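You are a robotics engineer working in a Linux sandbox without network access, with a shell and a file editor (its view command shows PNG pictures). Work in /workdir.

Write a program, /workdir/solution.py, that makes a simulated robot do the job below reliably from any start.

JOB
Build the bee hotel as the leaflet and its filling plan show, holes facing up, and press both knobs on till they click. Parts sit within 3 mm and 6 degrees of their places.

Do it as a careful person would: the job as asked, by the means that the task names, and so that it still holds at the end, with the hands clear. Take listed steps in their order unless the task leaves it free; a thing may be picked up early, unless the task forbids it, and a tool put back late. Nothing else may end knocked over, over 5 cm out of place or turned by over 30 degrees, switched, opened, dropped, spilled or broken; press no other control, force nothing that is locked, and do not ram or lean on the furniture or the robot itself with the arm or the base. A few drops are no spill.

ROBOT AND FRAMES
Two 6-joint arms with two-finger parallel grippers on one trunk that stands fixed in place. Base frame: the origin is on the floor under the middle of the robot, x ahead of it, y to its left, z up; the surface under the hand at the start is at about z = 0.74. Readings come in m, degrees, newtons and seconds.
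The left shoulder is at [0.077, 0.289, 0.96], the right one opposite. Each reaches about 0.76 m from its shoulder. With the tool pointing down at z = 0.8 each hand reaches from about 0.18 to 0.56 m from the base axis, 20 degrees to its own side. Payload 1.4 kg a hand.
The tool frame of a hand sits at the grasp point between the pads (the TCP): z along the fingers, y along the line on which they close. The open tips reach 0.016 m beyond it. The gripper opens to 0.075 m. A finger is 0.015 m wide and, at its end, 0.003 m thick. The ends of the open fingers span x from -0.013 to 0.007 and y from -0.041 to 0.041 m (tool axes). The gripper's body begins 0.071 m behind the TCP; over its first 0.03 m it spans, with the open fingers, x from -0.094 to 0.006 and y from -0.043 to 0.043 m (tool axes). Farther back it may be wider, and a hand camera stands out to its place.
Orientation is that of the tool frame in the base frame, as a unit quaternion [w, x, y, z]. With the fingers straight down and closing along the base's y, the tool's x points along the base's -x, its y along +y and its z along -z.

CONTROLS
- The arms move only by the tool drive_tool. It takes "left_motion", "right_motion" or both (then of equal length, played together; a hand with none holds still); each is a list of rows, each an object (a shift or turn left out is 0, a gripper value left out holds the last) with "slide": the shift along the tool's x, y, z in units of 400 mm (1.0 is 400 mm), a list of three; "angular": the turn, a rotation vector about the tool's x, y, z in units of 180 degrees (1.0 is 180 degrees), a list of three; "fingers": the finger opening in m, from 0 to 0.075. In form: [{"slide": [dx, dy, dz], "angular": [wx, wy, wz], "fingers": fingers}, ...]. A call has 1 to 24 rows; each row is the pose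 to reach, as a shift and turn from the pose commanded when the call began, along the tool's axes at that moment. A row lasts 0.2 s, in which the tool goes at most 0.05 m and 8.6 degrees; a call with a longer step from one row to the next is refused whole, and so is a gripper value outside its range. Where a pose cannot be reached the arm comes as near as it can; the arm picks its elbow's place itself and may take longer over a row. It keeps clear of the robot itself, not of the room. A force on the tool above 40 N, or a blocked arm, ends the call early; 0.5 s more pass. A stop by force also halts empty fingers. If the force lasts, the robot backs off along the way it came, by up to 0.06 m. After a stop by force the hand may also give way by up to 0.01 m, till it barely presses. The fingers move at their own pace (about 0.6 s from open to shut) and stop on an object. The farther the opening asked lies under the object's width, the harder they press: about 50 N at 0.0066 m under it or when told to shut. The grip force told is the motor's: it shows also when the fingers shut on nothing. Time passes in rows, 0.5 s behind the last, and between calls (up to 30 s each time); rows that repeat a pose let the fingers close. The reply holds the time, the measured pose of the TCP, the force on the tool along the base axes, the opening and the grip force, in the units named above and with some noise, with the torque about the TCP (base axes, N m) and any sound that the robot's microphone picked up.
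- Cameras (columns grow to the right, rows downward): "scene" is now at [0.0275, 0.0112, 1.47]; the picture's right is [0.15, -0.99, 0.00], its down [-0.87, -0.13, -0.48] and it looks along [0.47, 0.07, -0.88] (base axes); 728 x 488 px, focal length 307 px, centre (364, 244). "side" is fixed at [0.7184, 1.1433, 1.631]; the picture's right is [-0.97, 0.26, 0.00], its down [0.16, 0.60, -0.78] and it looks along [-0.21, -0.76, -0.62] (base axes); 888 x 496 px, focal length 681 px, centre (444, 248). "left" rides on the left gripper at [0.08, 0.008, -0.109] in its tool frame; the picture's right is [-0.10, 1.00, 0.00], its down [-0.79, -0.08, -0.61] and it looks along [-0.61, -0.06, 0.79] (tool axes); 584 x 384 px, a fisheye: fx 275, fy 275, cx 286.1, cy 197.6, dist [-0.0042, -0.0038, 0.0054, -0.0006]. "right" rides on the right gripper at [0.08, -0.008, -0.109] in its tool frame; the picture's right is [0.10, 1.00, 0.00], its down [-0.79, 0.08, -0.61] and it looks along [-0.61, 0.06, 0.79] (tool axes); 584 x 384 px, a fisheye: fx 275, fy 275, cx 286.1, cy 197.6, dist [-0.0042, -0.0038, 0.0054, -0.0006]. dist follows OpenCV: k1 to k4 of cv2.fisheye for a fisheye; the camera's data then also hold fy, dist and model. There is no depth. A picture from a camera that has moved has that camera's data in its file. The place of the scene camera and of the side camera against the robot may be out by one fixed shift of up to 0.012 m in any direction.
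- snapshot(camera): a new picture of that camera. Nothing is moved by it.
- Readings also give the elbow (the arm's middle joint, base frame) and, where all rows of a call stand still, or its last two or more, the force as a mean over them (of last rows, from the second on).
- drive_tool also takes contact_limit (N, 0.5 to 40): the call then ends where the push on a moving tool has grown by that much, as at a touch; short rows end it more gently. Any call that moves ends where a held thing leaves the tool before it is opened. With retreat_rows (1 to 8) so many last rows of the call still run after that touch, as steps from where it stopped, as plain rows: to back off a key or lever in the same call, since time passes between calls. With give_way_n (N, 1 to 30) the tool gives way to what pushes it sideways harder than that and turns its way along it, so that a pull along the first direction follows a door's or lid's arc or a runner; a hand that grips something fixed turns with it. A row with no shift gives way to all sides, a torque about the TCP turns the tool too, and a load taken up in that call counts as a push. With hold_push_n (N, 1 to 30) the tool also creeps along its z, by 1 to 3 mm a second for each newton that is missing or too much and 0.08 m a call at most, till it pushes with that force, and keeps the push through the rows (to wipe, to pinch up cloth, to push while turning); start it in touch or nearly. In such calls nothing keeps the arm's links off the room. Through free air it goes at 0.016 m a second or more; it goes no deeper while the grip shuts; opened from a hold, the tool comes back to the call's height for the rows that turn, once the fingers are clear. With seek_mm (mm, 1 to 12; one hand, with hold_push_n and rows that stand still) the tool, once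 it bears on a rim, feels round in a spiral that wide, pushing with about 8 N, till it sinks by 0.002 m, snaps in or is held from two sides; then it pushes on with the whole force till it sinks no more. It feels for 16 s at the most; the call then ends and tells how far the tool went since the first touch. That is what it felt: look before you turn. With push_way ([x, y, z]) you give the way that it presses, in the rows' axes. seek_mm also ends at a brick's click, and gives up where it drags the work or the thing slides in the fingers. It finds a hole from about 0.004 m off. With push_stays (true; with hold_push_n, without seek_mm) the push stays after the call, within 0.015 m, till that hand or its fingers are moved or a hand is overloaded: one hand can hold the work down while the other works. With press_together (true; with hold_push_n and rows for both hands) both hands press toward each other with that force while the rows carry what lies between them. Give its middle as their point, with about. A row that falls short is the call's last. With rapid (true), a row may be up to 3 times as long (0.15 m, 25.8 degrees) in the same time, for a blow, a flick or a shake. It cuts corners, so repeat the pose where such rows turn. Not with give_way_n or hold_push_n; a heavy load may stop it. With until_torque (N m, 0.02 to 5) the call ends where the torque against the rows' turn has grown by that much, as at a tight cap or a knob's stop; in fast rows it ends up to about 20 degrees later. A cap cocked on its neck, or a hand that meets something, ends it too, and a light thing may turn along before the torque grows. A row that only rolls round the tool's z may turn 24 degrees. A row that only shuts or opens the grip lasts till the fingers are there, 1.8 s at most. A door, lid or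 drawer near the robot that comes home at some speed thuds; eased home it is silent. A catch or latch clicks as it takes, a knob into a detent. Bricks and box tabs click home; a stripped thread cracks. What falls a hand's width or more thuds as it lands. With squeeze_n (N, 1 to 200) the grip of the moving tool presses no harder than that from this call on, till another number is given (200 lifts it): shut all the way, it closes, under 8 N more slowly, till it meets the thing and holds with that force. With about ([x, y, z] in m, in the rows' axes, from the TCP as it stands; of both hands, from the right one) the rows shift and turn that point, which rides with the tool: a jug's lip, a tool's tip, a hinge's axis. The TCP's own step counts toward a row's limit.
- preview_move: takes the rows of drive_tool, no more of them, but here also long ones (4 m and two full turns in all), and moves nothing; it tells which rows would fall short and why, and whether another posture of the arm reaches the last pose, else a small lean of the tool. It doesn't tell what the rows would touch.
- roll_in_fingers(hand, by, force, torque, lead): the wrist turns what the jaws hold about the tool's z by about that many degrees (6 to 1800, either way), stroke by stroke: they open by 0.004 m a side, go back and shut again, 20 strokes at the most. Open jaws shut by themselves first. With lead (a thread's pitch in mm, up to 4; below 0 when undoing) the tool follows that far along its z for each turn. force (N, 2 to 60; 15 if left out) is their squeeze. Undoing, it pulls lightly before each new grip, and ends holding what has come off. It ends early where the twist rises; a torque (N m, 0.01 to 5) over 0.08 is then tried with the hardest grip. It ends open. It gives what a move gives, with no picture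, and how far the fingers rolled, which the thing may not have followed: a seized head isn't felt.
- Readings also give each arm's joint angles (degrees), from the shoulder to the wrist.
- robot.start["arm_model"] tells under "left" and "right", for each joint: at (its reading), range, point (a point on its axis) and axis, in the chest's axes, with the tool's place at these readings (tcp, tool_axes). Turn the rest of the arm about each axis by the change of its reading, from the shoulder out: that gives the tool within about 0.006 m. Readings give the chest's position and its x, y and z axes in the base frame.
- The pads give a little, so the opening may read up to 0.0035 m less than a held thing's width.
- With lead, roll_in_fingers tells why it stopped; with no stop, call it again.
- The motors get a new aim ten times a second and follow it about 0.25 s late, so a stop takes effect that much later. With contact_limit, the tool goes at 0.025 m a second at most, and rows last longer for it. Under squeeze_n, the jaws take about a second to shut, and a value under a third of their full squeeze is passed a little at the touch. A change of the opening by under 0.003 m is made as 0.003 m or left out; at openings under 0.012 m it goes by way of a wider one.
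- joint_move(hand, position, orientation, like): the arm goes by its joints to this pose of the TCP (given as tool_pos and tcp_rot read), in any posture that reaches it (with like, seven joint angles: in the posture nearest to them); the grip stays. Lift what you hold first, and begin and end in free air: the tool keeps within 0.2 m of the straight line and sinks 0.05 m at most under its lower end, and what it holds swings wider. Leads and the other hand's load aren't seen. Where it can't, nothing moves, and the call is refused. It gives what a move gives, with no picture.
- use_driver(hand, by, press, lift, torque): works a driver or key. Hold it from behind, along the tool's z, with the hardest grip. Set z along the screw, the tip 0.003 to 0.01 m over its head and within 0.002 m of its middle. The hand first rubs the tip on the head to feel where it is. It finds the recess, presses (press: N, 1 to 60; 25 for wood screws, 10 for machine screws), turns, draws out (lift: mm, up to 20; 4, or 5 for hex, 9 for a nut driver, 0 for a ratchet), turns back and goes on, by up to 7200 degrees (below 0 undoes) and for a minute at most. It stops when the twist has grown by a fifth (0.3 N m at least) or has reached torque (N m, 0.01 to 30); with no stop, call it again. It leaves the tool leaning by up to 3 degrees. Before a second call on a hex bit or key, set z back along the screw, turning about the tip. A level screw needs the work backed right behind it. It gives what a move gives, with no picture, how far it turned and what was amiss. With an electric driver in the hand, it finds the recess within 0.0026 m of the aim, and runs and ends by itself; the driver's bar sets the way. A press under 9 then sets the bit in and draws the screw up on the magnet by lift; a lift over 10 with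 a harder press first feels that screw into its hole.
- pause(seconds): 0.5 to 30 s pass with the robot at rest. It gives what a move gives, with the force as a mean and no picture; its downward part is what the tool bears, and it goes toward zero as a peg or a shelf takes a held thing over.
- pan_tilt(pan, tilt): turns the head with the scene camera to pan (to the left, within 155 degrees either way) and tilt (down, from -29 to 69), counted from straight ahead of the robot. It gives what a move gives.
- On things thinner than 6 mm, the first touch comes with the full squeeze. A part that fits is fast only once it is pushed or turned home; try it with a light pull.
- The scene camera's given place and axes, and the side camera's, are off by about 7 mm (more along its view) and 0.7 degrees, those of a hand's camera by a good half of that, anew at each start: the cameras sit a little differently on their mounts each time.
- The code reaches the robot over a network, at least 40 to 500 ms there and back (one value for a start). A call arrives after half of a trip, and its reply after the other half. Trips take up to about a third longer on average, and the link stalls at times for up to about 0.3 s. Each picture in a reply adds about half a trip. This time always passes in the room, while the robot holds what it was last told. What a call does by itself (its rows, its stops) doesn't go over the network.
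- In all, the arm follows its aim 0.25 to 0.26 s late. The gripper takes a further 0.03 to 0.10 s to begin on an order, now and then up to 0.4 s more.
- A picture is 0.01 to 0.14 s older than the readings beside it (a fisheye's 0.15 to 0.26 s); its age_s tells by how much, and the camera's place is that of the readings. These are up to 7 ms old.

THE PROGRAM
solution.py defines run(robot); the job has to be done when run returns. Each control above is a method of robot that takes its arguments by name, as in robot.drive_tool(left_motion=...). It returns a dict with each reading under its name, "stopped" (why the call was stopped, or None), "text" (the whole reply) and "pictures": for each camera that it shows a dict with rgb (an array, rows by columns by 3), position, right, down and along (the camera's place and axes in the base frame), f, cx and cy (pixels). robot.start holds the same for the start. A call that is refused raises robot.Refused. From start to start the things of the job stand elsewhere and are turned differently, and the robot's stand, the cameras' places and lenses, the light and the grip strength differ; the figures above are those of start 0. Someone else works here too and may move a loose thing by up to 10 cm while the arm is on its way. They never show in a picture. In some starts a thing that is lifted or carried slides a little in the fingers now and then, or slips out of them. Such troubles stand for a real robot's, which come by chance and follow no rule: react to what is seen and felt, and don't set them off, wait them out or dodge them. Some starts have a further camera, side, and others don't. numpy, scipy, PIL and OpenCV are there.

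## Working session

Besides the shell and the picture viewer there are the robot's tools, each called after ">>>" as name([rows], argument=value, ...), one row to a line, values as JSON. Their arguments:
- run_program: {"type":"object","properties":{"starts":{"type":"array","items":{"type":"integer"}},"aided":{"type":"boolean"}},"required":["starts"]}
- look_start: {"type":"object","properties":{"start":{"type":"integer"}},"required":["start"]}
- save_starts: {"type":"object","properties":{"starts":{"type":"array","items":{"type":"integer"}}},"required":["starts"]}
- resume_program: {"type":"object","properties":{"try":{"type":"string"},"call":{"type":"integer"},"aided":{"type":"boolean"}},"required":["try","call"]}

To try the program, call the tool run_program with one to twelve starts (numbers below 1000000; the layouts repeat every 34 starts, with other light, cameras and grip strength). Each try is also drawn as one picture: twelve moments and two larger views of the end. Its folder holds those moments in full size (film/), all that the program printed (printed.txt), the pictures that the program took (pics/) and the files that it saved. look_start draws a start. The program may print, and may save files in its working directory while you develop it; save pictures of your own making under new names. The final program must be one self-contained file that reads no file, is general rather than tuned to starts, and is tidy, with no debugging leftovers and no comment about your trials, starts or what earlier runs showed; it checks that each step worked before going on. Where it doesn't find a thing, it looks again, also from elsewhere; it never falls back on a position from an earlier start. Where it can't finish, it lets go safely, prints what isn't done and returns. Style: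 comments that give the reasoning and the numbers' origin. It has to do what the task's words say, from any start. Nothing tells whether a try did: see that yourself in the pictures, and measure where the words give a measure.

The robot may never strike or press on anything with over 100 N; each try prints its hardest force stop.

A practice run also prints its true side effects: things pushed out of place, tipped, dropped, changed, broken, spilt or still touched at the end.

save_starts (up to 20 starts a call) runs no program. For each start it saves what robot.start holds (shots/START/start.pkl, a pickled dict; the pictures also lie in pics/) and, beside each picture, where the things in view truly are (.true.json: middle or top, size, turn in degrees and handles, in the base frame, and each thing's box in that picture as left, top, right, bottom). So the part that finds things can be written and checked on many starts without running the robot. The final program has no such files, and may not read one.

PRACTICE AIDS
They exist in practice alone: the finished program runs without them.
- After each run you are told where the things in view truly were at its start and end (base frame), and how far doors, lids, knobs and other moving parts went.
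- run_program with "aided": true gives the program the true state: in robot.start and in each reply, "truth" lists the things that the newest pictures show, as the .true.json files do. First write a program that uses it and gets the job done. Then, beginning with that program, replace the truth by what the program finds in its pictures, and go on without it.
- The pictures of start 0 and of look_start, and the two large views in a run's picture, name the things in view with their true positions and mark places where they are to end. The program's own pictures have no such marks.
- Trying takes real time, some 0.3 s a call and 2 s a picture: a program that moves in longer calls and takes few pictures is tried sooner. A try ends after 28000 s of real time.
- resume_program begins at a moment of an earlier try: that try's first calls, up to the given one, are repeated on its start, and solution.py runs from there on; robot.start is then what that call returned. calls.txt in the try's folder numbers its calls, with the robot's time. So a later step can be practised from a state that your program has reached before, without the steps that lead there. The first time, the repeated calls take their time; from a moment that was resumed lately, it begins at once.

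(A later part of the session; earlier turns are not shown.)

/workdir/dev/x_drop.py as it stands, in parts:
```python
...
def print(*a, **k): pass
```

```bash
cd /workdir; cat tmp/k4.py | head -40; cat dev/multi.py; ls runs/025_start136/pics | sed -n 10,30p
```

```text
exec(open('/workdir/tmp/ev.py').read().split("if __name__=='__main__':\n    import mult")[0])
def st_at(n,s,pic): return at_state([e['kw'] for e in logof(n,s) if e['name']=='note' and e['tag_']=='state' and e['kw']['_pic']==pic][0])
class Done(Exception): pass
def carry(self,part,grips,seat,takes,leaves):
    m=joint_merit(takes,leaves);i=np.unravel_index(m.argmax(),m.shape)
    print('   ',part,'n',len(grips.poses),i[0],i[1],f'{takes[i]:.0f} {leaves[i]:.0f}',seat.holder or (seat.pose[:2,3].round(2),round(seat.lie[2,2])),end=' ')
    hand=self.hands[i[0]];mg=hand.taking(part,self.world.pose(part),grips.aims[i[1]],grips);g=grips.poses[i[1],np.unravel_index(mg.argmax(),mg.shape)[1]]
    if seat.holder: raise Done
    turns=symmetries(part);self.world.add(part,None,seat.pose@seat.lie@turns[seat.margins(hand,part,turns@g,grips.width).argmax()],spread(1,1))
Builder.carry=carry
if __name__=='__main__':
  for n,s,pic,part,step in ((22,10,39,'short 1','short dividers'),(22,5,25,'short 1','short dividers'),(22,1,67,'block 3','clay and drilled blocks'),(22,9,65,'block 2','clay and drilled blocks'),(22,2,39,'block 1','clay and drilled blocks'),(22,4,51,'clay','clay and drilled blocks'),(22,10,9,'long 2','long dividers')):
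    b=st_at(n,s,pic);b.eyes.once_lost.add(part);print(s,part,b.world.pose(part)[:3,3].round(2))
    for _ in range(5):
        t=time.time()
        try: b.move_one([x for x in b.steps[step] if x.kind==kind_of(part)][-1:])
        except Done: print();break
        print(f'{time.time()-t:.0f}s')
# multi.py RUN "[(start,pic),...]" cols scale [raw] : pictures of several tries with their fits -> tmp/a.png
exec(open('/workdir/dev/lib.py').read())
a=sys.argv;ims=[];sc=float(a[4]);raw=len(a)>5
for s,p in eval(a[2]):
    L=logof(int(a[1]),s);F=sorted((f for f in glob.glob(rundir(int(a[1]),s)+'/pics/*.png') if not os.path.basename(f).startswith('000')),key=lambda f:int(os.path.basename(f).split('_')[0]))
    im=cv2.imread(F[p-1]);im=np.clip(255*(im/255)**.75,0,255).astype(np.uint8);im=cv2.resize(im,None,fx=sc,fy=sc,interpolation=cv2.INTER_CUBIC);t=f'{s}/{p}'
    for e in L:
        if e['name']=='note' and e['tag_']=='fit' and e['kw']['pic']==p and e['kw']['_on'] is not None and not raw:
            k=e['kw'];t+=f" {k['name'][:3]}{k['match']}"
            for (x,y),on in zip((k['_px']+.5)*sc,k['_on']): cv2.circle(im,(int(x),int(y)),1,(0,255,0) if on else (0,0,255),-1)
    if 'scene' not in F[p-1]: im=im[::-1,::-1].copy()
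    else: im=im[int(70*sc):int(454*sc),int(72*sc):int(656*sc)].copy()
    cv2.putText(im,t,(2,16),0,.5,(0,255,255),1);ims.append(im)
mont(ims,int(a[3]),'/workdir/tmp/a.png')
010_scene.png
014_left.json
014_left.png
021_right.json
021_right.png
025_scene.json
025_scene.png
029_right.json
029_right.png
032_right.json
032_right.png
040_right.json
040_right.png
043_right.json
043_right.png
062_right.json
062_right.png
068_scene.json
068_scene.png
072_left.json
072_left.png
```

```bash
cd /workdir; cat src/00_head.py src/50_things.py src/57_fallen.py; cat tmp/k10.py
```

```text
"""Builds the bee hotel."""

import collections
import functools
import itertools

import cv2
import numpy as np
from scipy.spatial import ConvexHull
from scipy.spatial.transform import Rotation

DEG = np.pi / 180
MM = 0.001


# ---------------------------------------------------------------------------------------------
# The kit, measured from pictures of it.  Each thing's origin is in the middle of its underside.
# The house's x points to its roof; a board's or the guard's x runs along it.
# ---------------------------------------------------------------------------------------------

TABLE = 0.74
FLOOR, RIM, POST_TOP, KNOB_SEAT, PEG_TOP = np.array([8, 68, 105, 117.7, 128.7]) * MM      # above the table
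CELL_PITCH, PEG_OUT = 58 * MM, 106 * MM
HOUSE_TO_FRONT = 0.22                           # from the house's middle to the table's near edge


def kind_of(name):
    return name.split()[0]


def house_shape():
    solids = [box(-95, 95, -95, 95, 0, 8, "wood"), box(-95, -81, -95, 95, 0, 68, "wood"),
              box(81, 95, -95, 95, 0, 68, "wood"), prism([(95, -97), (154, 0), (95, 97)], 0, 64.3, "gable")]
    dome = np.linspace(0.1, 1.5, 8)
    peg = [(4, z) for z in np.linspace(105, 126, 6)] + list(zip(2 + 2 * np.cos(dome), 126.7 + 2 * np.sin(dome)))
    for s in (1, -1):
        # A side wall is its outer skin and the three lands between the grooves.
        solids += [box(-95, 95, s * 86.7, s * 95, 0, 68, "wood"), box(-11, 11, s * 95, s * 117, 0, 104.5, "wood")]
        solids += [box(a, b, s * 81, s * 95, 0, 68, "wood") for a, b in ((-95, -35.8), (-22.2, 22.2), (35.8, 95))]
        solids += [prism([(153.8, s * -0.4), (86.9, s * 109.3), (94.2, s * 113.8), (163.7, s * -0.4)], 0, 79.5, "roof"),
                   cylinder(4, 104.5, 128.7, "peg", (0, s * 106))]
    slot = [(107, -2.8, 64.3), (137, -2.8, 64.3), (137, 2.8, 64.3), (107, 2.8, 64.3)]
    return Shape(solids, [line(slot[i - 1], slot[i]) for i in range(4)], [((0, s * 106), peg) for s in (1, -1)])


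def board_shape(half, back, notched, stuff):
    """A divider: its unbroken back lies at the height back, its notches open at the height notched."""
    return Shape([box(-half, half, -6, 6, back, 30, stuff)]
                 + [box(a, b, -6, 6, 30, notched, stuff) for a, b in ((-half, -36.2), (-21.8, 21.8), (36.2, half))])


RACK_SLOTS = {"long 1": -64.5, "long 2": -21.5, "short 1": 21.5, "short 2": 64.5}
IN_RACK = {name: pose([0, y * MM, 6 * MM]) for name, y in RACK_SLOTS.items()}


def rack_shape():
    ends = np.r_[-85, (np.array([*RACK_SLOTS.values()])[:, None] + [-7.3, 7.3]).ravel(), 85]
    return Shape([box(-60, 60, -85, 85, 0, 6, "rack")]
                 + [box(s * 42, s * 58, a, b, 6, 23, "rack") for s in (1, -1) for a, b in ends.reshape(-1, 2)])


def square_filling(holes):
    return Shape([box(-22, 22, -22, 22, 0.5, 85, "filling")], [ring(r, 85, at) for r, at in holes])


def round_filling(radius, marks):
    return Shape([cylinder(21, 0, 85, "filling")], marks, [((0, 0), [(radius, z) for z in np.linspace(0, 85, 20)])])


def knob_shape():
    dome = np.linspace(0, np.pi / 2, 24)
    profile = [(12.1, z) for z in np.linspace(0, 11, 5)] + list(zip(1.6 + 10.6 * np.cos(dome), 13 + 10 * np.sin(dome)))
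    # The rim counts twice, since the dome is lost in the fingers' shade.
    marks = [ring(12, 0, face=-1, rim=True), ring(5.2, 0, face=-1)] * 2
    return Shape([cylinder(10, 0, 18, "knob")], marks, [((0, 0), profile)], sheer=[cylinder(12, 0, 22.5, "knob")])


def guard_shape():
    return Shape([box(-118, 118, -11, 11, 1.5, 12.7, "guard"), box(-34, 34, -7.1, 7.1, 12.7, 28, "guard")],
                 [ring(4.5, 12.7, (s * 106, 0)) for s in (1, -1) for _ in range(3)],
                 sheer=[box(-89, 89, -89, 89, 0, 2, "mesh", sharp=False)])


def card_shape(half):
    """A sheet 297 mm high that leans back by 30 degrees on its stand."""
    face, corners = (-0.87, 0, 0.5), [(0, -half, 0), (0, half, 0), (148, half, 257), (148, -half, 257)]
    return Shape([Solid(corners + [(150, -half, 0), (150, half, 0)], "card", sharp=False)],
                 [line(corners[i - 1], corners[i], face)[::3] for i in range(4)])


SHAPES = {
    "house": house_shape(), "rack": rack_shape(), "guard": guard_shape(), "knob": knob_shape(),
    "long": board_shape(86, 0, 60, "pale"), "short": board_shape(80, 60, 0, "dark"),
    "block": square_filling([(3.5 if i * j else 2.5, (13 * i, 13 * j)) for i in (-1, 0, 1) for j in (-1, 0, 1)]),
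    "clay": square_filling([(4.5, (9.6 * i, 9.6 * j)) for i in (-1, 1) for j in (-1, 1)]),
    "log": round_filling(22.2, [ring(22.2, 0, face=-1, rim=True), ring(19.7, 85), ring(3.5, 85)]),
    "reeds": round_filling(21.6, [ring(21.1, 0, face=-1, rim=True), ring(20, 85, rim=True), ring(2.4, 85)]
                           + [ring(21.7, z, face=0) for z in (18, 23, 62, 67)]),
    "leaflet": card_shape(210), "plan": card_shape(110),
    "robot": Shape([box(-70, 156, -425, 425, 810, 865, "deck", sharp=False)],
                   sheer=[box(0, 1000, -900, 900, 700, 740, "table", sharp=False)]),
}
# The room that the arms keep free round the deck and round their own feet, by preview_move, and
# 3 mm more, since the commands run that far ahead of the hand.
KEPT_CLEAR = Shape([box(-70, 164, -425, 425, 810, 865, "deck", sharp=False)]
                   + [cylinder(76, 865, 1100, "foot", (60, 300 * s)) for s in (1, -1)])

# The hands' cameras on their mounts, as the task gives them; the true mounts are measured.
MOUNT = {hand: camera_pose({"position": [0.08, 0.008 * s, -0.11], "right": [-0.097 * s, 0.995, 0],
                            "down": [-0.787, -0.077 * s, -0.612], "along": [-0.609, -0.06 * s, 0.791]})
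         for hand, s in SIDE.items()}


@functools.lru_cache(None)
def gripper_shape(opening):
    """In the tool's frame: the gripper, and the outlines that its camera sees of the fingers."""
    solids, marks = [box(-100, 8, -48, 48, -130, -67, "hand", sharp=False)], []
    for s in (1, -1):
        def finger(*points):                    # given as x, the distance out from the pad, and z
            return [(x, s * (opening / 2 / MM + out), z) for x, out, z in points]
        solids += [Solid(finger((7, 0, 16), (7, 2.3, 16), (-3, 0, 16), (-3, 2.3, 16), (7, 0, -14), (7, 7.6, -14),
                                (-29, 0, -14), (-29, 7.6, -14)), "hand", sharp=False),
                   Solid(finger((7, 0, -14), (7, 7.6, -14), (-29, 0, -14), (-29, 7.6, -14), (7, 4, -62), (7, 28, -62),
                                (-72, 4, -62), (-72, 22, -62)), "hand", sharp=False)]
        for outline in (finger((7, 2.35, 15), (7, 5.1, 0), (7, 7.6, -14), (7.1, 14.2, -30), (7.1, 20.5, -45)),
                        finger((-4.9, 0, 12), (-18.9, 0.2, -2.5), (-46, 2.1, -32.5)),
                        finger((5.2, 0.6, 16), (5.2, 1, 16), (5.2, 1.3, 16), (5.2, 1.6, 16))):
            marks += [line(a, b, (1, 0, -1)) for a, b in zip(outline, outline[1:])]
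    return Shape(solids), Shape([box(0, 1, 0, 1, -999, -998, "hand", sharp=False)], marks)


# ---------------------------------------------------------------------------------------------
# Finding a part that has fallen.  It may lie any way up and on anything, so poses are drawn at
# random and bettered, by how well they cover the part's colour and lie on edges in several views.
# ---------------------------------------------------------------------------------------------

PART_COLOURS = {"long": ["pale face"], "short": ["dark face", "dark"], "log": ["bark", "sawn"], "guard": ["green"],
                "knob": ["red"]}


def middle_of(name):
    return UP * SHAPES[kind_of(name)].corners[:, 2].max() / 2


def lowest(name, T):
    return put(T, SHAPES[kind_of(name)].corners)[..., 2].min(-1)


def upside_down(name):
    return pose(2 * middle_of(name), turn(0, np.pi))


def lies_of(name):
    """A part's poses on a level top: upright, on its side, and upside down."""
    T = pose(R=turn(0, np.array([0, 90, 180]) * DEG)) @ pose(-middle_of(name))
    return pose(-lowest(name, T)[:, None] * UP) @ T


@functools.lru_cache(None)
def skin_of(kind):
    """Points spread evenly over a shape's surface, and its normals there."""
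    shape, random = SHAPES[kind], np.random.default_rng(0)
    hulls = [ConvexHull(solid.corners) for solid in shape.solids]
    triangles = np.vstack([hull.points[hull.simplices] for hull in hulls])
    areas = np.linalg.norm(np.cross(*np.swapaxes(np.diff(triangles, axis=1), 0, 1)), axis=1)
    chosen = np.searchsorted(np.cumsum(areas), (np.arange(160) + 0.5) / 160 * areas.sum())
    points = (random.dirichlet((1, 1, 1), 160)[:, None] @ triangles[chosen])[:, 0]
    normals = np.vstack([hull.equations[:, :3] for hull in hulls])[chosen]
    bare = distances(shape.planes, points + MM * normals).min(1) > 0
    return points[bare], normals[bare]


class Clues:
    """What one view tells of a fallen part.  Each pixel speaks for it (1) or against it (-1); one
    of a known thing says little, since that thing may hide the part or share its colour."""

    def __init__(self, colours, name, screens):
        self.view, self.back, self.kind, self.screens = colours.view, inv(colours.camera), kind_of(name), screens
        likeness = np.max([colours.map(colour) for colour in PART_COLOURS.get(self.kind, [self.kind])], 0)
        votes = np.clip(4 * likeness - 1, -1, 1)
        self.new = np.ones(votes.shape, np.float32)         # the worth of an edge: little, if it is a known one
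        for shape, T, _ in screens[1:]:
            points, _ = self.view.showing(shape, T, [screen for screen in screens if screen[1] is not T])
            pixels = self.view.project(put(T, points)).round().astype(np.int32)
            for pixel in pixels.tolist():
                cv2.circle(self.new, pixel, 2, 0.3, -1)
            if shape.solids[0].stuff == "card" and len(pixels):     # it is printed with pictures of the parts
                cv2.fillConvexPoly(self.new, cv2.convexHull(pixels), 0.3)
        if colours.changed is None:
            votes = np.where(colours.claimed, np.clip(votes, -0.25, 0.1), votes)
        else:
            votes = np.where(colours.changed, votes, np.where(colours.claimed, -0.25, np.minimum(votes, 0)))
            self.new = cv2.dilate(colours.changed.astype(np.float32), np.ones((3, 3)))
        self.votes = cv2.GaussianBlur(votes.astype(np.float32), (0, 0), 1)

    def support(self, fit):
        """The share of the whole outline that lies on new edges, less the share that lies on none."""
        if not fit.match:
            return 0.0
        whole = len(SHAPES[self.kind].outline(inv(fit.pose)[:3, 3])[0])
        return np.where(fit.on_edge, self.new[self.view.index(fit.pixels)], -1).sum() / whole

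    def votes_at(self, points):
        return self.votes[self.view.index(self.view.project(put(self.back, points)))]

    def score(self, poses, blur):
        view, T = self.view, (self.back @ poses).astype(np.float32)
        eye = inv(T)[:, None, :3, 3]
        points, normals = skin_of(self.kind)
        shown = 4 * np.maximum((unit(eye - points) * normals).sum(-1), 0)      # a body shows a quarter of its skin
        cover = (shown * self.votes[view.index(view.project(put(T, points)))]).mean(-1)
        edges = SHAPES[self.kind].edges
        points, along, a, b = np.swapaxes(edges[::1 + len(edges) // 100], 0, 1)
        shown = np.maximum(((eye - points) * a).sum(-1), ((eye - points) * b).sum(-1)) > 0
        pixels = view.project(put(T, points))
        du, dv = np.moveaxis(view.project(put(T, points + MM * along)) - pixels, -1, 0)
        way = np.round(np.arctan2(du, -dv) / (np.pi / 8)).astype(int) % 8
        return cover + 3 * (shown * (view.edge_field(blur) * self.new)[(way, *view.index(pixels))]).mean(-1)


def unlike(name, poses, scores, count):
    """The best few of the poses, leaving out those that are much like a better one."""
    long_way = poses[:, :3, :1] * poses[:, None, :3, 0] * (SYMMETRY[kind_of(name)] == 2)
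    marks = np.c_[put(poses, middle_of(name)[None])[:, 0] / (20 * MM), poses[:, :3, 2] / 0.4, long_way.reshape(-1, 9) / 0.4]
    chosen, left = [], np.argsort(-scores)
    while len(left) and len(chosen) < count:
        chosen.append(left[0])
        left = left[np.linalg.norm(marks[left] - marks[left[0]], axis=1) > 1]
    return poses[chosen], scores[chosen]


def nearness(points, last):
    """To where a part was last, from 1 to 0: few things roll farther than 0.15 m."""
    return 1 / (1 + (np.linalg.norm((points - last)[..., :2], axis=-1) / 0.25) ** 4)


def fallen_poses(name, clues, bodies, last, flat, random):
    """The likeliest poses, best first: flat on the table, or else anyhow and anywhere above it."""
    count, middle = 20000, middle_of(name)

    starts = pose(R=turn(2, random.uniform(0, 2 * np.pi, count))) @ random.choice(lies_of(name), count, p=(0.1, 0.8, 0.1))
    heights = TABLE + put(starts, middle[None])[:, 0, 2]
    if not flat:
        tilts = random.normal(size=(2, count)) * [[60 * DEG], [20 * DEG]]
        starts, heights = starts @ pose(R=turn(0, tilts[0]) @ turn(1, tilts[1])), TABLE + random.uniform(0.01, 0.14, count)
    places = np.repeat(table_points(4), 3, 0)
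    places[:, 2] = random.choice(heights, len(places))
    chances = np.maximum(np.mean([clue.votes_at(places) for clue in clues], 0), 0) ** 2 * nearness(places, last) + 1e-9
    middles = random.choice(places, count, p=chances / chances.sum())
    poses = pose(np.c_[middles[:, :2], heights if flat else middles[:, 2]], starts[:, :3, :3]) @ pose(-middle)
    skin = skin_of(kind_of(name))[0][::6]

    def rated(poses, blur):
        sunk = np.maximum(-clearance(bodies, put(poses, skin)) / MM - 2, 0)
        far = 1 - nearness(put(poses, middle[None])[:, 0], last)
        return np.mean([clue.score(poses, blur) for clue in clues], 0) - 0.04 * sunk - 0.4 * far

    poses, _ = unlike(name, poses, np.concatenate([rated(some, 3) for some in np.split(poses, 10)]), 40)
    freedom = np.array([MM, MM, MM, DEG, DEG, DEG]) * (1 - flat * np.array([0, 0, 1, 1, 1, 0]))
    for size in (10, 8, 6, 5, 4, 3, 2, 1.5):
        steps = motion(random.normal(size=(60, 6)) * freedom * size * np.linspace(0, 1, 60)[:, None] ** 0.5)
        about = pose(put(poses, middle[None]))
        tries = about @ steps @ inv(about) @ poses[:, None]
        scores = rated(tries.reshape(-1, 4, 4), 3 if size > 5 else 2 if size > 2 else 1).reshape(len(poses), -1)
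        poses, scores = tries[np.arange(len(poses)), scores.argmax(1)], scores.max(1)
    # Which way up a thing is hardly shows in these scores, so the best are handed on both ways.
    poses, scores = unlike(name, poses, scores, 16)
    return np.vstack([poses, poses[:8] @ upside_down(name)]), np.r_[scores, scores[:8]]


exec(open('/workdir/tmp/k5.py').read().split("if __name__=='__main__':\n  for s,pic,part in ((3")[0])
for n,s,pic,part,step in ((23,3,21,'long 2','long dividers'),(23,4,16,'long 2','long dividers'),(23,1,97,'block 3','clay and drilled blocks'),(23,8,33,'long 1','long dividers'),(23,6,133,'reeds 3','reed bundles')):
    b=st_after(n,s,pic);b.eyes.once_lost.add(part);print(s,part,b.world.pose(part)[:3,3].round(2))
    for _ in range(4):
        t=time.time()
        try: b.move_one([x for x in b.steps[step] if x.kind==kind_of(part)][-1:])
        except Done: print();break
        except Setback as e: print('SETBACK',e);break
        print(f'{time.time()-t:.0f}s')
```

```bash
cd /workdir; export OMP_NUM_THREADS=1; python3 dev/show.py 25 136 50 125 | grep -E "^[0-9]+ p" | cut -c1-120; python3 dev/multi.py 25 "[(136,9),(136,11),(136,12),(136,13)]" 2 1.3
```

```text
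53 p11l rack:0.82 long1:0.84
55 p12l rack:0.78 long1:0.77 block2:0.76 reeds1:0.95
67 p14r long1:0.88
69 p15r long1:0.76
77 p17r long1:0.72
79 p18r long1:0.86
87 p20r long1:0.73
89 p21r long1:0.92
97 p23r long1:0.75
99 p24r long1:0.89
105 p25l long1:0.93
120 p28r long1:0.76
122 p29r long1:0.93
```

View /workdir/tmp/a.png

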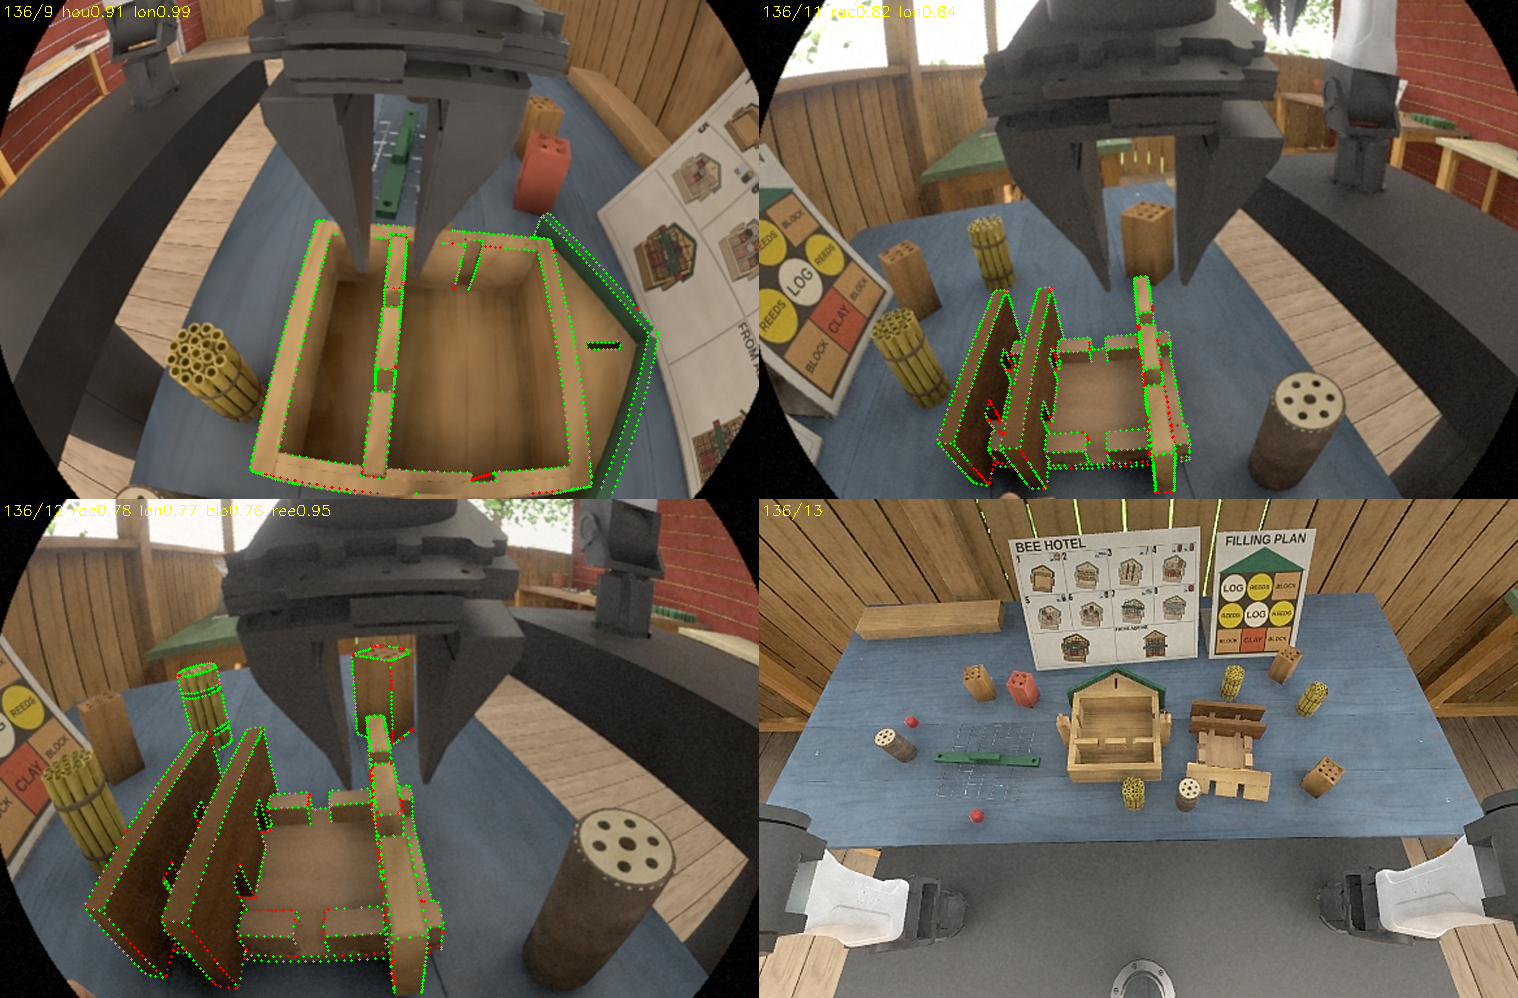

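```bash
cd /workdir; python3 dev/show.py 25 130 430 560 fit,missing | cut -c1-170 | head -60; cat src/20_kin.py | sed -n 1,76p
```

```text
432 held knob 1 loose=False [-0.1 0.1 1.1 -0.0 0.0 -0.0]
432 hover sides=(1, 1) room=16.7
434 held knob 1 loose=False [-0.1 0.0 0.9 -0.0 0.0 -0.0]
435 trim trim=[-0.8 3.0 0.6 -3.3 1.0 1.2]
435 at knob 1 [-0.5 0.6 18.2 -0.1 -0.0 -0.1] force=[0.5 -1.0 2.1]
436 at knob 1 [0.8 0.2 10.2 -0.1 -0.2 0.0] force=[6.4 -3.5 7.9]
436 wiggle 
438 at knob 1 [-0.1 0.7 3.7 0.3 0.2 0.1] force=[4.2 -2.2 -0.2]
440 at knob 1 [0.4 0.7 1.5 0.3 0.0 0.4] force=[-1.3 -0.3 8.5]
441 at knob 1 [0.0 0.6 1.1 0.0 0.1 0.4] force=[0.8 -0.4 12.0]
442 HEARD snap
442 at knob 1 [-0.6 0.6 0.4 0.0 0.2 0.4] force=[0.8 -0.7 15.5]
446 placed knob 1 [0.4 0.1 0.3 -0.0 -0.1 -0.0]
451 choose knob 2 hand=0 pitch=24.0 i=4 n=9 take=13.7 leave=11.8 to=house lie=1.0
458 grip knob 2 width=22.9 [1.0 -1.3 -0.5 0.0 0.3 0.4]
461 held knob 2 loose=True [0.9 -0.3 1.5 -1.9 -3.2 0.0]
461 hover sides=(1, 1) room=-4.6
463 held knob 2 loose=True [2.0 -1.1 0.7 -4.0 -6.9 0.0]
464 trim trim=[-0.7 -4.5 9.3 -5.7 0.2 1.9]
464 at knob 2 [-14.7 17.5 15.1 0.3 0.2 -0.1] force=[-6.5 7.6 -1.2]
465 at knob 2 [-12.0 14.1 9.4 -0.2 -0.1 -0.2] force=[-0.8 0.7 0.8]
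465 wiggle 
466 at knob 2 [-11.2 12.2 3.8 -0.3 0.1 0.4] force=[-9.5 10.1 -3.2]
468 at knob 2 [-11.3 12.3 2.5 -0.3 0.1 0.4] force=[-4.0 4.6 4.7]
469 at knob 2 [-11.6 12.7 2.4 -0.2 0.1 0.4] force=[4.1 -5.7 12.5]
470 at knob 2 [-12.2 12.9 1.0 -0.0 0.2 0.3] force=[0.4 0.2 13.8]
471 at knob 2 [-13.5 13.9 -0.6 0.3 0.6 0.3] force=[0.1 0.6 16.4]
472 at knob 2 [-13.7 14.2 -1.1 0.4 0.7 0.3] force=[-0.3 -0.5 20.3]
473 at knob 2 [-14.3 14.3 -2.0 0.5 0.8 0.3] force=[-8.4 7.8 22.6]
474 SHORT stopped in row 6 (left hand): the arm was blocked; the commanded pose is now the measured 
476 SETBACK knob 2 does not click
484 fallen knob 2 merit=12.8 flat=False at=[385.3 -89.3 866.6] z=[-0.1 0.7 0.7]
486 fallen knob 2 merit=35.6 flat=False at=[390.9 -84.3 858.0] z=[-0.9 -0.1 0.3]
488 fallen knob 2 merit=33.6 flat=False at=[385.1 -86.8 861.5] z=[-0.9 -0.2 0.4]
493 choose knob 2 hand=0 pitch=24.0 i=4 n=9 take=11.7 leave=11.2 to=house lie=1.0
496 SETBACK knob 2 is not where it was
504 fallen knob 2 merit=59.3 flat=False at=[388.2 -82.2 858.5] z=[-0.3 -0.7 0.7]
506 fallen knob 2 merit=66.5 flat=False at=[386.7 -84.7 861.8] z=[-1.0 -0.1 -0.1]
506 ends knob 2 facing=65.8 ratio=39.78219
508 choose knob 2 hand=0 pitch=32.0 i=6 n=18 take=13.6 leave=13.6 to=[484.8 201.5] lie=0.0
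511 ends knob 2 facing=87.3 ratio=33.88328
513 ends knob 2 facing=86.9 ratio=24.83634
515 grip knob 2 width=22.6 [0.4 0.4 1.3 -0.3 -0.2 0.1]
518 held knob 2 loose=True [0.8 2.0 -1.9 6.3 -1.7 -0.0]
518 hover sides=(1, 1) room=7.0
520 held knob 2 loose=True [0.6 2.0 -2.1 6.1 -1.6 -0.0]
521 trim trim=[0.3 0.7 1.1 -7.7 -2.7 -0.5]
521 at knob 2 [-0.6 -2.0 4.4 -0.6 0.2 0.2] force=[-0.4 1.1 1.9]
522 at knob 2 [-0.6 0.2 -5.1 0.3 0.2 0.2] force=[-1.8 0.3 1.9]
526 placed knob 2 [0.5 -0.1 -0.1 0.1 0.3 -0.0]
531 choose knob 2 hand=0 pitch=32.0 i=6 n=18 take=11.6 leave=12.8 to=[450.0 166.4] lie=0.0
534 ends knob 2 facing=73.9 ratio=35.81131
536 ends knob 2 facing=86.9 ratio=64.5889
538 grip knob 2 width=22.6 [2.0 1.1 -0.2 -0.0 0.4 -0.0]
542 held knob 2 loose=True [0.3 0.5 -4.4 1.3 -0.4 -0.0]
542 hover sides=(1, 1) room=8.0
544 held knob 2 loose=True [0.2 0.8 -5.3 2.1 -0.6 -0.0]
545 trim trim=[0.1 1.2 1.5 -3.9 -0.9 -0.5]
545 at knob 2 [0.4 -0.2 6.3 -0.1 -0.2 0.0] force=[0.6 0.1 2.8]
546 at knob 2 [-0.3 -0.4 -1.1 -0.1 0.1 0.2] force=[-1.3 1.7 4.6]
# ---------------------------------------------------------------------------------------------
# Kinematics.  Lengths and ranges are those of robot.start["arm_model"], turned to the posture
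# "upper arm up, forearm ahead, fingers down", from which the six angles q are counted here:
# base yaw, three parallel pitches, a sideways swing of the wrist and the hand's roll.
# ---------------------------------------------------------------------------------------------

SIDE = {"left": 1, "right": -1}
DOWN = np.diag([-1.0, 1.0, -1.0])               # the tool's axes with the fingers straight down
SHOULDER_OUT, UPPER_ARM, WRIST_DROP = 0.02, 0.264, 0.074
FOREARM = np.array([0.245, 0.0, 0.06])
WRIST_TO_TCP = np.array([-0.044, 0.0, -0.1663])
# The elbow is straight at -76 degrees.  It is kept 20 degrees short of that, since the joints' friction
# reads as 40 N on a straighter arm.  The other ranges keep 4 degrees in hand for the lead.
Q_LOW = np.array([-140, -60, -56, -170, -80, -114]) * DEG
Q_HIGH = np.array([140, 110, 75, -5, 80, 114]) * DEG


def arm_base(hand):
    return np.array([0.06, 0.3 * SIDE[hand], 0.96])


def forward(hand, q):
    pitch = np.cumsum(q[..., 1:4], axis=-1)
    reach = (turn(1, pitch[..., 0])[..., 2] * UPPER_ARM + turn(1, pitch[..., 1]) @ FOREARM
             - turn(1, pitch[..., 2])[..., 2] * WRIST_DROP + [SHOULDER_OUT, 0, 0])
    yaw = turn(2, q[..., 0])
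    R = yaw @ turn(1, pitch[..., 2]) @ turn(0, q[..., 4]) @ turn(2, q[..., 5])
    return pose(arm_base(hand) + (yaw @ reach[..., None])[..., 0] + R @ WRIST_TO_TCP, R @ DOWN)


def inverse(hand, T, least_bend=0.0):
    """Angles (elbow up) for tool poses T.  A pose too far off is drawn in, at the same height."""
    R = T[..., :3, :3] @ DOWN
    wrist = T[..., :3, 3] - R @ WRIST_TO_TCP - arm_base(hand)
    yaw = np.arctan2(wrist[..., 1], wrist[..., 0])
    M = turn(2, -yaw) @ R
    pitch = np.arctan2(M[..., 0, 2], M[..., 2, 2])
    out = np.hypot(wrist[..., 0], wrist[..., 1]) - SHOULDER_OUT + WRIST_DROP * np.sin(pitch)
    up = wrist[..., 2] + WRIST_DROP * np.cos(pitch)
    fore = np.linalg.norm(FOREARM)
    longest = UPPER_ARM ** 2 + fore ** 2 + 2 * UPPER_ARM * fore * np.cos(least_bend)
    out = np.minimum(out, np.sqrt(np.maximum(longest - up ** 2, 0)))
    bend = np.arccos(np.clip((out ** 2 + up ** 2 - UPPER_ARM ** 2 - fore ** 2) / (2 * UPPER_ARM * fore), -1, 1))
    shoulder = np.arctan2(out, up) - np.arctan2(fore * np.sin(bend), UPPER_ARM + fore * np.cos(bend))
    elbow = bend - np.arctan2(FOREARM[0], FOREARM[2])
    return np.stack([yaw, shoulder, elbow, pitch - shoulder - elbow,
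                     -np.arcsin(np.clip(M[..., 1, 2], -1, 1)), np.arctan2(M[..., 1, 0], M[..., 1, 1])], -1)


def nearest_angles(hand, T):
    """Angles for T where it can be reached; else the hand comes in, or swings forward, as it must."""
    return np.clip(inverse(hand, T, 21 * DEG), Q_LOW, Q_HIGH)


def slack(q):
    """How far the angles are from the nearest end of their ranges; below 0 is out of reach."""
    return np.minimum(q - Q_LOW, Q_HIGH - q).min(-1)


def tool_turned(yaw, pitch):
    """Fingers down, turned by yaw, then swung forward (away from the hand's camera) by pitch."""
    return turn(2, yaw) @ turn(1, -np.asarray(pitch)) @ DOWN


def joint_motions(hand, q):
    """The small motion of the hand, in the base frame, for a turn of each joint (as columns)."""
    steps = forward(hand, q + 1e-6 * np.eye(6)) @ inv(forward(hand, q))
    return np.vstack([steps[:, :3, 3].T, steps[:, 2, 1], steps[:, 0, 2], steps[:, 1, 0]]) / 1e-6


def levers(hand, q, point):
    """How a point that rides with the hand shifts for a turn of each joint (as columns)."""
    motions = joint_motions(hand, q)
    return motions[:3] + np.cross(motions[3:].T, point).T
```

```bash
cd /workdir; export OMP_NUM_THREADS=1; cat > tmp/k16.py <<'E'
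import pickle,glob,numpy as np,collections
np.set_printoptions(precision=1,suppress=True,linewidth=200)
R=collections.defaultdict(list);NS=[];H=[]
for d in sorted(glob.glob('/workdir/runs/02[1-5]_start*')):
    try:L=pickle.load(open(d+'/log.pkl','rb'))
    except Exception: continue
    to=None;last=None;prev=None
    for e in L:
        if e['name']!='note': continue
        t,k=e['tag_'],e['kw']
        if t=='choose': to=k['to'] if isinstance(k['to'],str) else None;ch=k
        if t=='fit': last=k
        if t=='at' and prev=='trim' and to: H.append((d[-12:],k['part'],np.hypot(*k['off'][:2]),k['off'],ch['leave']))
        if t=='placed' and to: R[k['part'].split()[0]].append(np.r_[k['off'],last['match']*100]);pl=(k,last['match'])
        if t=='SETBACK' and 'not seated' in k['text']: NS.append((d[-12:],pl[0]['part'],pl[0]['off'],pl[1]))
        prev=t
for k,v in R.items():
    v=np.array(v);print(k,len(v),'mean',v.mean(0),'sd',v.std(0),'max',abs(v).max(0),'min match',v[:,6].min())
for x in NS: print(x)
by=collections.defaultdict(list)
for h in H: by[h[1].split()[0]].append(h)
for k,v in by.items():
    o=np.array([h[2] for h in v]);print(k,np.percentile(o,[5,50,95,99,100]))
for h in H:
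    if h[1].split()[0] in('knob','guard') and h[2]>3: print(h)
E
python3 tmp/k16.py
```

```text
long 114 mean [-0.1 -0.1 -0.3  0.  -0.1 -0.1 94.4] sd [0.5 0.4 0.2 0.3 0.3 0.1 5. ] max [  2.4   1.5   1.8   1.6   0.5   0.5 100. ] min match 75.0
short 109 mean [ 0.   0.1  0.  -0.1 -0.   0.  97.5] sd [0.1 0.6 0.1 0.5 0.1 0.2 3. ] max [  0.6   1.5   0.3   1.    0.5   0.7 100. ] min match 87.0
clay 50 mean [ 0.   0.1 -0.1 -0.1  0.1 -0.  90.3] sd [0.4 0.3 0.3 0.3 0.4 0.2 3.5] max [ 1.1  0.7  0.7  0.6  1.2  0.6 95. ] min match 80.0
block 139 mean [-0.1 -0.1 -0.   0.1 -0.  -0.  88.5] sd [0.3 0.3 0.2 0.3 0.3 0.3 4. ] max [ 0.7  1.   0.4  1.   1.1  0.9 98. ] min match 73.0
log 92 mean [-0.1 -0.2 -0.1  0.1 -0.1  0.  97.9] sd [0.4 0.5 0.3 0.3 0.3 0.  2.3] max [  1.3   1.5   0.8   0.8   0.9   0.  100. ] min match 85.0
reeds 151 mean [-0.  -0.1  0.1 -0.   0.1  0.  73.4] sd [ 0.8  0.4  0.5  0.4  0.7  0.  10.6] max [  5.8   2.6   3.4   3.1   5.    0.  100. ] min match 39.0
guard 41 mean [ 0.   0.  -0.5  0.4  0.1  0.  79.8] sd [0.4 0.4 0.4 1.6 0.2 0.1 5. ] max [ 0.9  1.2  1.6  3.8  0.6  0.3 87. ] min match 66.0
knob 85 mean [ 0.1  0.   0.2  0.   0.   0.  95.6] sd [0.5 0.4 0.7 0.1 0.1 0.  8.2] max [  3.1   2.6   5.4   0.5   1.    0.  100. ] min match 44.0
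('/023_start11', 'knob 2', array([ 0.2, -2.1, -0.7,  0.2,  0.2, -0. ]), 0.61)
('/023_start11', 'knob 2', array([0., 0., 0., 0., 0., 0.]), 0.44)
('024_start138', 'knob 1', array([-2.4, -0.7,  3. , -0.3, -0. , -0. ]), 0.8)
('025_start138', 'reeds 1', array([-0.3, -0.8,  3.4,  1. , -3.2, -0. ]), 0.64)
long [2.8 4.3 6.1 6.7 6.9]
short [ 1.3  2.9  4.6 63.3 76.4]
clay [2.2 3.7 4.9 5.4 5.7]
block [3.2 4.5 6.  6.4 7.4]
log [3.5 5.1 7.1 7.3 7.5]
reeds [ 0.9  4.9  9.7 12.5 13.4]
guard [0.3 0.8 1.5 1.6 1.7]
knob [ 0.2  0.8  1.9 22.  48.5]
('024_start130', 'knob 2', np.float64(6.296824596572466), array([-4.3,  4.6, 19.2, -0.6, -0.5,  0. ]), np.float64(11.057634165387665))
('024_start138', 'knob 1', np.float64(48.538747408642514), array([47.6,  9.5, 17.3,  1.3, -8.9,  1.1]), np.float64(13.7))
('025_start130', 'knob 2', np.float64(22.854758804240312), array([-14.7,  17.5,  15.1,   0.3,   0.2,  -0.1]), np.float64(11.806162607502351))
```

```bash
cd /workdir; export OMP_NUM_THREADS=1; cat > tmp/k17.py <<'E'
import pickle,glob,numpy as np,collections
np.set_printoptions(precision=1,suppress=True,linewidth=200)
K=[];RM=[];SN=[]
for d in sorted(glob.glob('/workdir/runs/02[1-5]_start*')):
    try:L=pickle.load(open(d+'/log.pkl','rb'))
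    except Exception: continue
    to=None;cur=None
    for e in L:
        if e['name']!='note':
            if cur is not None and 'snap' in str(e.get('rep',{}).get('heard')): cur['ev'].append('SNAP')
            continue
        t,k=e['tag_'],e['kw']
        if t=='choose': to=k['to'] if isinstance(k['to'],str) else None;cur=dict(d=d[-12:],part=k['part'],to=to,leave=k['leave'],held=[],room=[],ev=[]);RM.append(cur)
        if t=='fit': last=k
        if cur is None: continue
        if t=='held': cur['held'].append((k['loose'],k['off'],last['match']))
        if t=='hover': cur['room'].append(k['room'])
        if t in('wiggle','retry','placed'): cur['ev'].append(t[0])
        if t=='SETBACK': cur['ev'].append(k['text'][-30:]);cur=None
print('knobs with tilt')
for c in RM:
    if c['to'] and c['part'].startswith('knob') and any(np.hypot(*h[1][3:5])>2.5 for h in c['held']): print(c['d'],c['part'],[(h[1][:5],h[2]) for h in c['held']][-1:],c['ev'])
print('rooms')
for c in RM:
    if c['to'] and c['room'] and min(c['room'])<1: print(c['d'],c['part'],round(c['leave']),np.array(c['room']),c['ev'][:8])
print('knobs',collections.Counter(tuple(c['ev']) for c in RM if c['to'] and c['part'].startswith('knob')))
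print('retries')
for c in RM:
    if c['to'] and 'r' in c['ev'] and '025_start138' not in c['d']: print(c['d'],c['part'],round(c['leave']),np.array(c['room']),c['ev'][:12])
E
python3 tmp/k17.py | cut -c1-220
```

```text
knobs with tilt
021_start115 knob 1 [(array([ 0.1, -0.3,  0.7, -0. , -0.1]), 0.77)] ['SNAP', 'p']
021_start121 knob 2 [(array([0. , 0.2, 2.7, 0. , 0. ]), 0.82)] ['w', 'SNAP', 'p']
/021_start95 knob 2 [(array([ 2.2,  0.1,  1.8,  0. , -8.5]), 0.88)] ['w', 'SNAP', 'p']
/023_start11 knob 1 [(array([ 0.2,  0.3, -1. ,  0. , -0. ]), 0.81)] ['w', 'w', 'r', 'w', 'SNAP', 'p']
/023_start11 knob 2 [(array([-0.1, -0.3,  0.5, -0.2,  0. ]), 0.79)] ['w', 'w', 'r', 'w', 'w', 'r', 'w', 'w', 'r', 'w', 'w', 'p', 'knob 2 is not seated']
/023_start11 knob 2 [(array([-0.9,  0. ,  1.3,  0. ,  4. ]), 0.92)] ['w', 'w', 'r', 'w', 'w', 'r', 'w', 'w', 'p', 'knob 2 is not seated']
s/023_start6 knob 2 [(array([ 1.4, -0.5,  3.9, -3.3, -5.7]), 0.71)] ['SNAP', 'p']
s/023_start7 knob 2 [(array([ 0.4,  0.6,  0.7,  4. , -1.1]), 0.95)] ['SNAP', 'p']
024_start130 knob 2 [(array([ 0.1, -0.1,  0. , -0. , -0. ]), 0.55)] ['w', 'w', 'r', 'w', 'w', 'r', 'knob 2 does not suit its place']
024_start130 knob 2 [(array([ 0.5, -0.7,  1.1, -2.7, -0.7]), 0.72)] ['w', 'w', 'r', 'w', 'w', 'r', 'w', 'SNAP', 'p']
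024_start138 knob 1 [(array([-0.1,  0.1,  0.5, -0. ,  0. ]), 0.83)] ['w', 'SNAP', 'p', 'knob 1 is not seated']
024_start138 knob 1 [(array([ 0.3, -1.4, -4.7, -3.4, -1.9]), 0.79)] ['r', 'r', 'r', 'r', 'knob 1 does not go in']
024_start159 knob 2 [(array([ 1. ,  0.6, -1.1,  2.9, -3. ]), 0.92)] ['SNAP', 'p']
025_start130 knob 2 [(array([ 2. , -1.1,  0.7, -4. , -6.9]), 0.88)] ['w', 'knob 2 does not click']
025_start137 knob 2 [(array([-3. ,  0.1,  0.4,  0. , 11.4]), 0.76)] ['w', 'w', 'r', 'w', 'SNAP', 'p']
rooms
024_start130 knob 2 11 [ 15.6 -12.1] ['w', 'w', 'r', 'w', 'w', 'r', 'knob 2 does not suit its place']
024_start130 knob 2 11 [ 11.9 -20.2  11.7] ['w', 'w', 'r', 'w', 'w', 'r', 'w', 'SNAP']
025_start130 knob 2 12 [-4.6] ['w', 'knob 2 does not click']
025_start138 reeds 1 7 [22.3  9.6 -1.9] ['w', 'w', 'r', 'w', 'w', 'r', 'w', 'w']
025_start138 reeds 1 7 [22.6 10.8 -1. ] ['w', 'w', 'r', 'w', 'w', 'r', 'w', 'w']
025_start138 reeds 1 7 [22.7 -3. ] ['w', 'w', 'r', 'w', 'w', 'r', 'eeds 1 does not suit its place']
knobs Counter({('SNAP', 'p'): 52, ('w', 'SNAP', 'p'): 24, ('knob 2 is not where it was',): 10, ('dropped on purpose knob 1',): 3, ('dropped on purpose knob 2',): 3, ('knob 1 is not where it was',): 3, ('w', 'w', 'r', 'w'
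retries
/022_start10 long 1 12 [17.4 15.8] ['w', 'w', 'r', 'w', 'w', 'p']
s/022_start4 long 1 5 [30. 30. 30. 30.] ['w', 'w', 'r', 'w', 'w', 'r', 'w', 'w', 'r', 'w', 'w', 'r']
s/022_start9 long 1 4 [24.  22.2 22.2 24.4] ['w', 'w', 'r', 'w', 'w', 'r', 'w', 'w', 'r', 'p']
/023_start11 long 2 14 [23.6 23.8 24.1 23.5] ['w', 'w', 'r', 'w', 'w', 'r', 'w', 'w', 'r', 'w', 'w', 'r']
/023_start11 guard 13 [23.7 23.5] ['w', 'w', 'r', 'p']
/023_start11 knob 1 9 [15.7 15.8] ['w', 'w', 'r', 'w', 'SNAP', 'p']
/023_start11 knob 2 14 [16.7 16.8 16.9 16.9] ['w', 'w', 'r', 'w', 'w', 'r', 'w', 'w', 'r', 'w', 'w', 'r']
/023_start11 knob 2 14 [16.7 16.5 16.9 16.7] ['w', 'w', 'r', 'w', 'w', 'r', 'w', 'w', 'r', 'w', 'w', 'r']
/023_start11 knob 2 13 [16.9 15.3 15.4 16.3] ['w', 'w', 'r', 'w', 'w', 'r', 'w', 'w', 'r', 'w', 'w', 'p']
/023_start11 knob 2 13 [13.7 13.5 16.1] ['w', 'w', 'r', 'w', 'w', 'r', 'w', 'w', 'p', 'knob 2 is not seated']
s/023_start2 log 1 14 [30. 30.] ['w', 'w', 'r', 'p']
s/023_start3 short 2 13 [29.5 29.4 23.5 23.9] ['w', 'w', 'r', 'w', 'w', 'r', 'w', 'w', 'r', 'w', 'w', 'r']
s/023_start5 long 2 5 [30. 30.] ['w', 'w', 'r', 'p']
s/023_start8 short 2 13 [22.7] ['w', 'w', 'r', 'ings are from after the stop))']
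s/023_start8 short 1 13 [21.6] ['w', 'w', 'r', 'e was cut short (out of reach)']
024_start130 knob 2 11 [ 15.6 -12.1] ['w', 'w', 'r', 'w', 'w', 'r', 'knob 2 does not suit its place']
024_start130 knob 2 11 [ 11.9 -20.2  11.7] ['w', 'w', 'r', 'w', 'w', 'r', 'w', 'SNAP', 'p']
024_start138 knob 1 14 [] ['r', 'r', ' the held thing left the tool)']
024_start138 knob 1 14 [] ['r', 'r', 'r', 'r', 'knob 1 does not go in']
024_start149 long 1 6 [13.  12.8] ['w', 'w', 'r', 'p']
025_start132 log 2 14 [30. 30.] ['w', 'w', 'r', 'p']
025_start137 knob 2 9 [15.8 10. ] ['w', 'w', 'r', 'w', 'SNAP', 'p']
```

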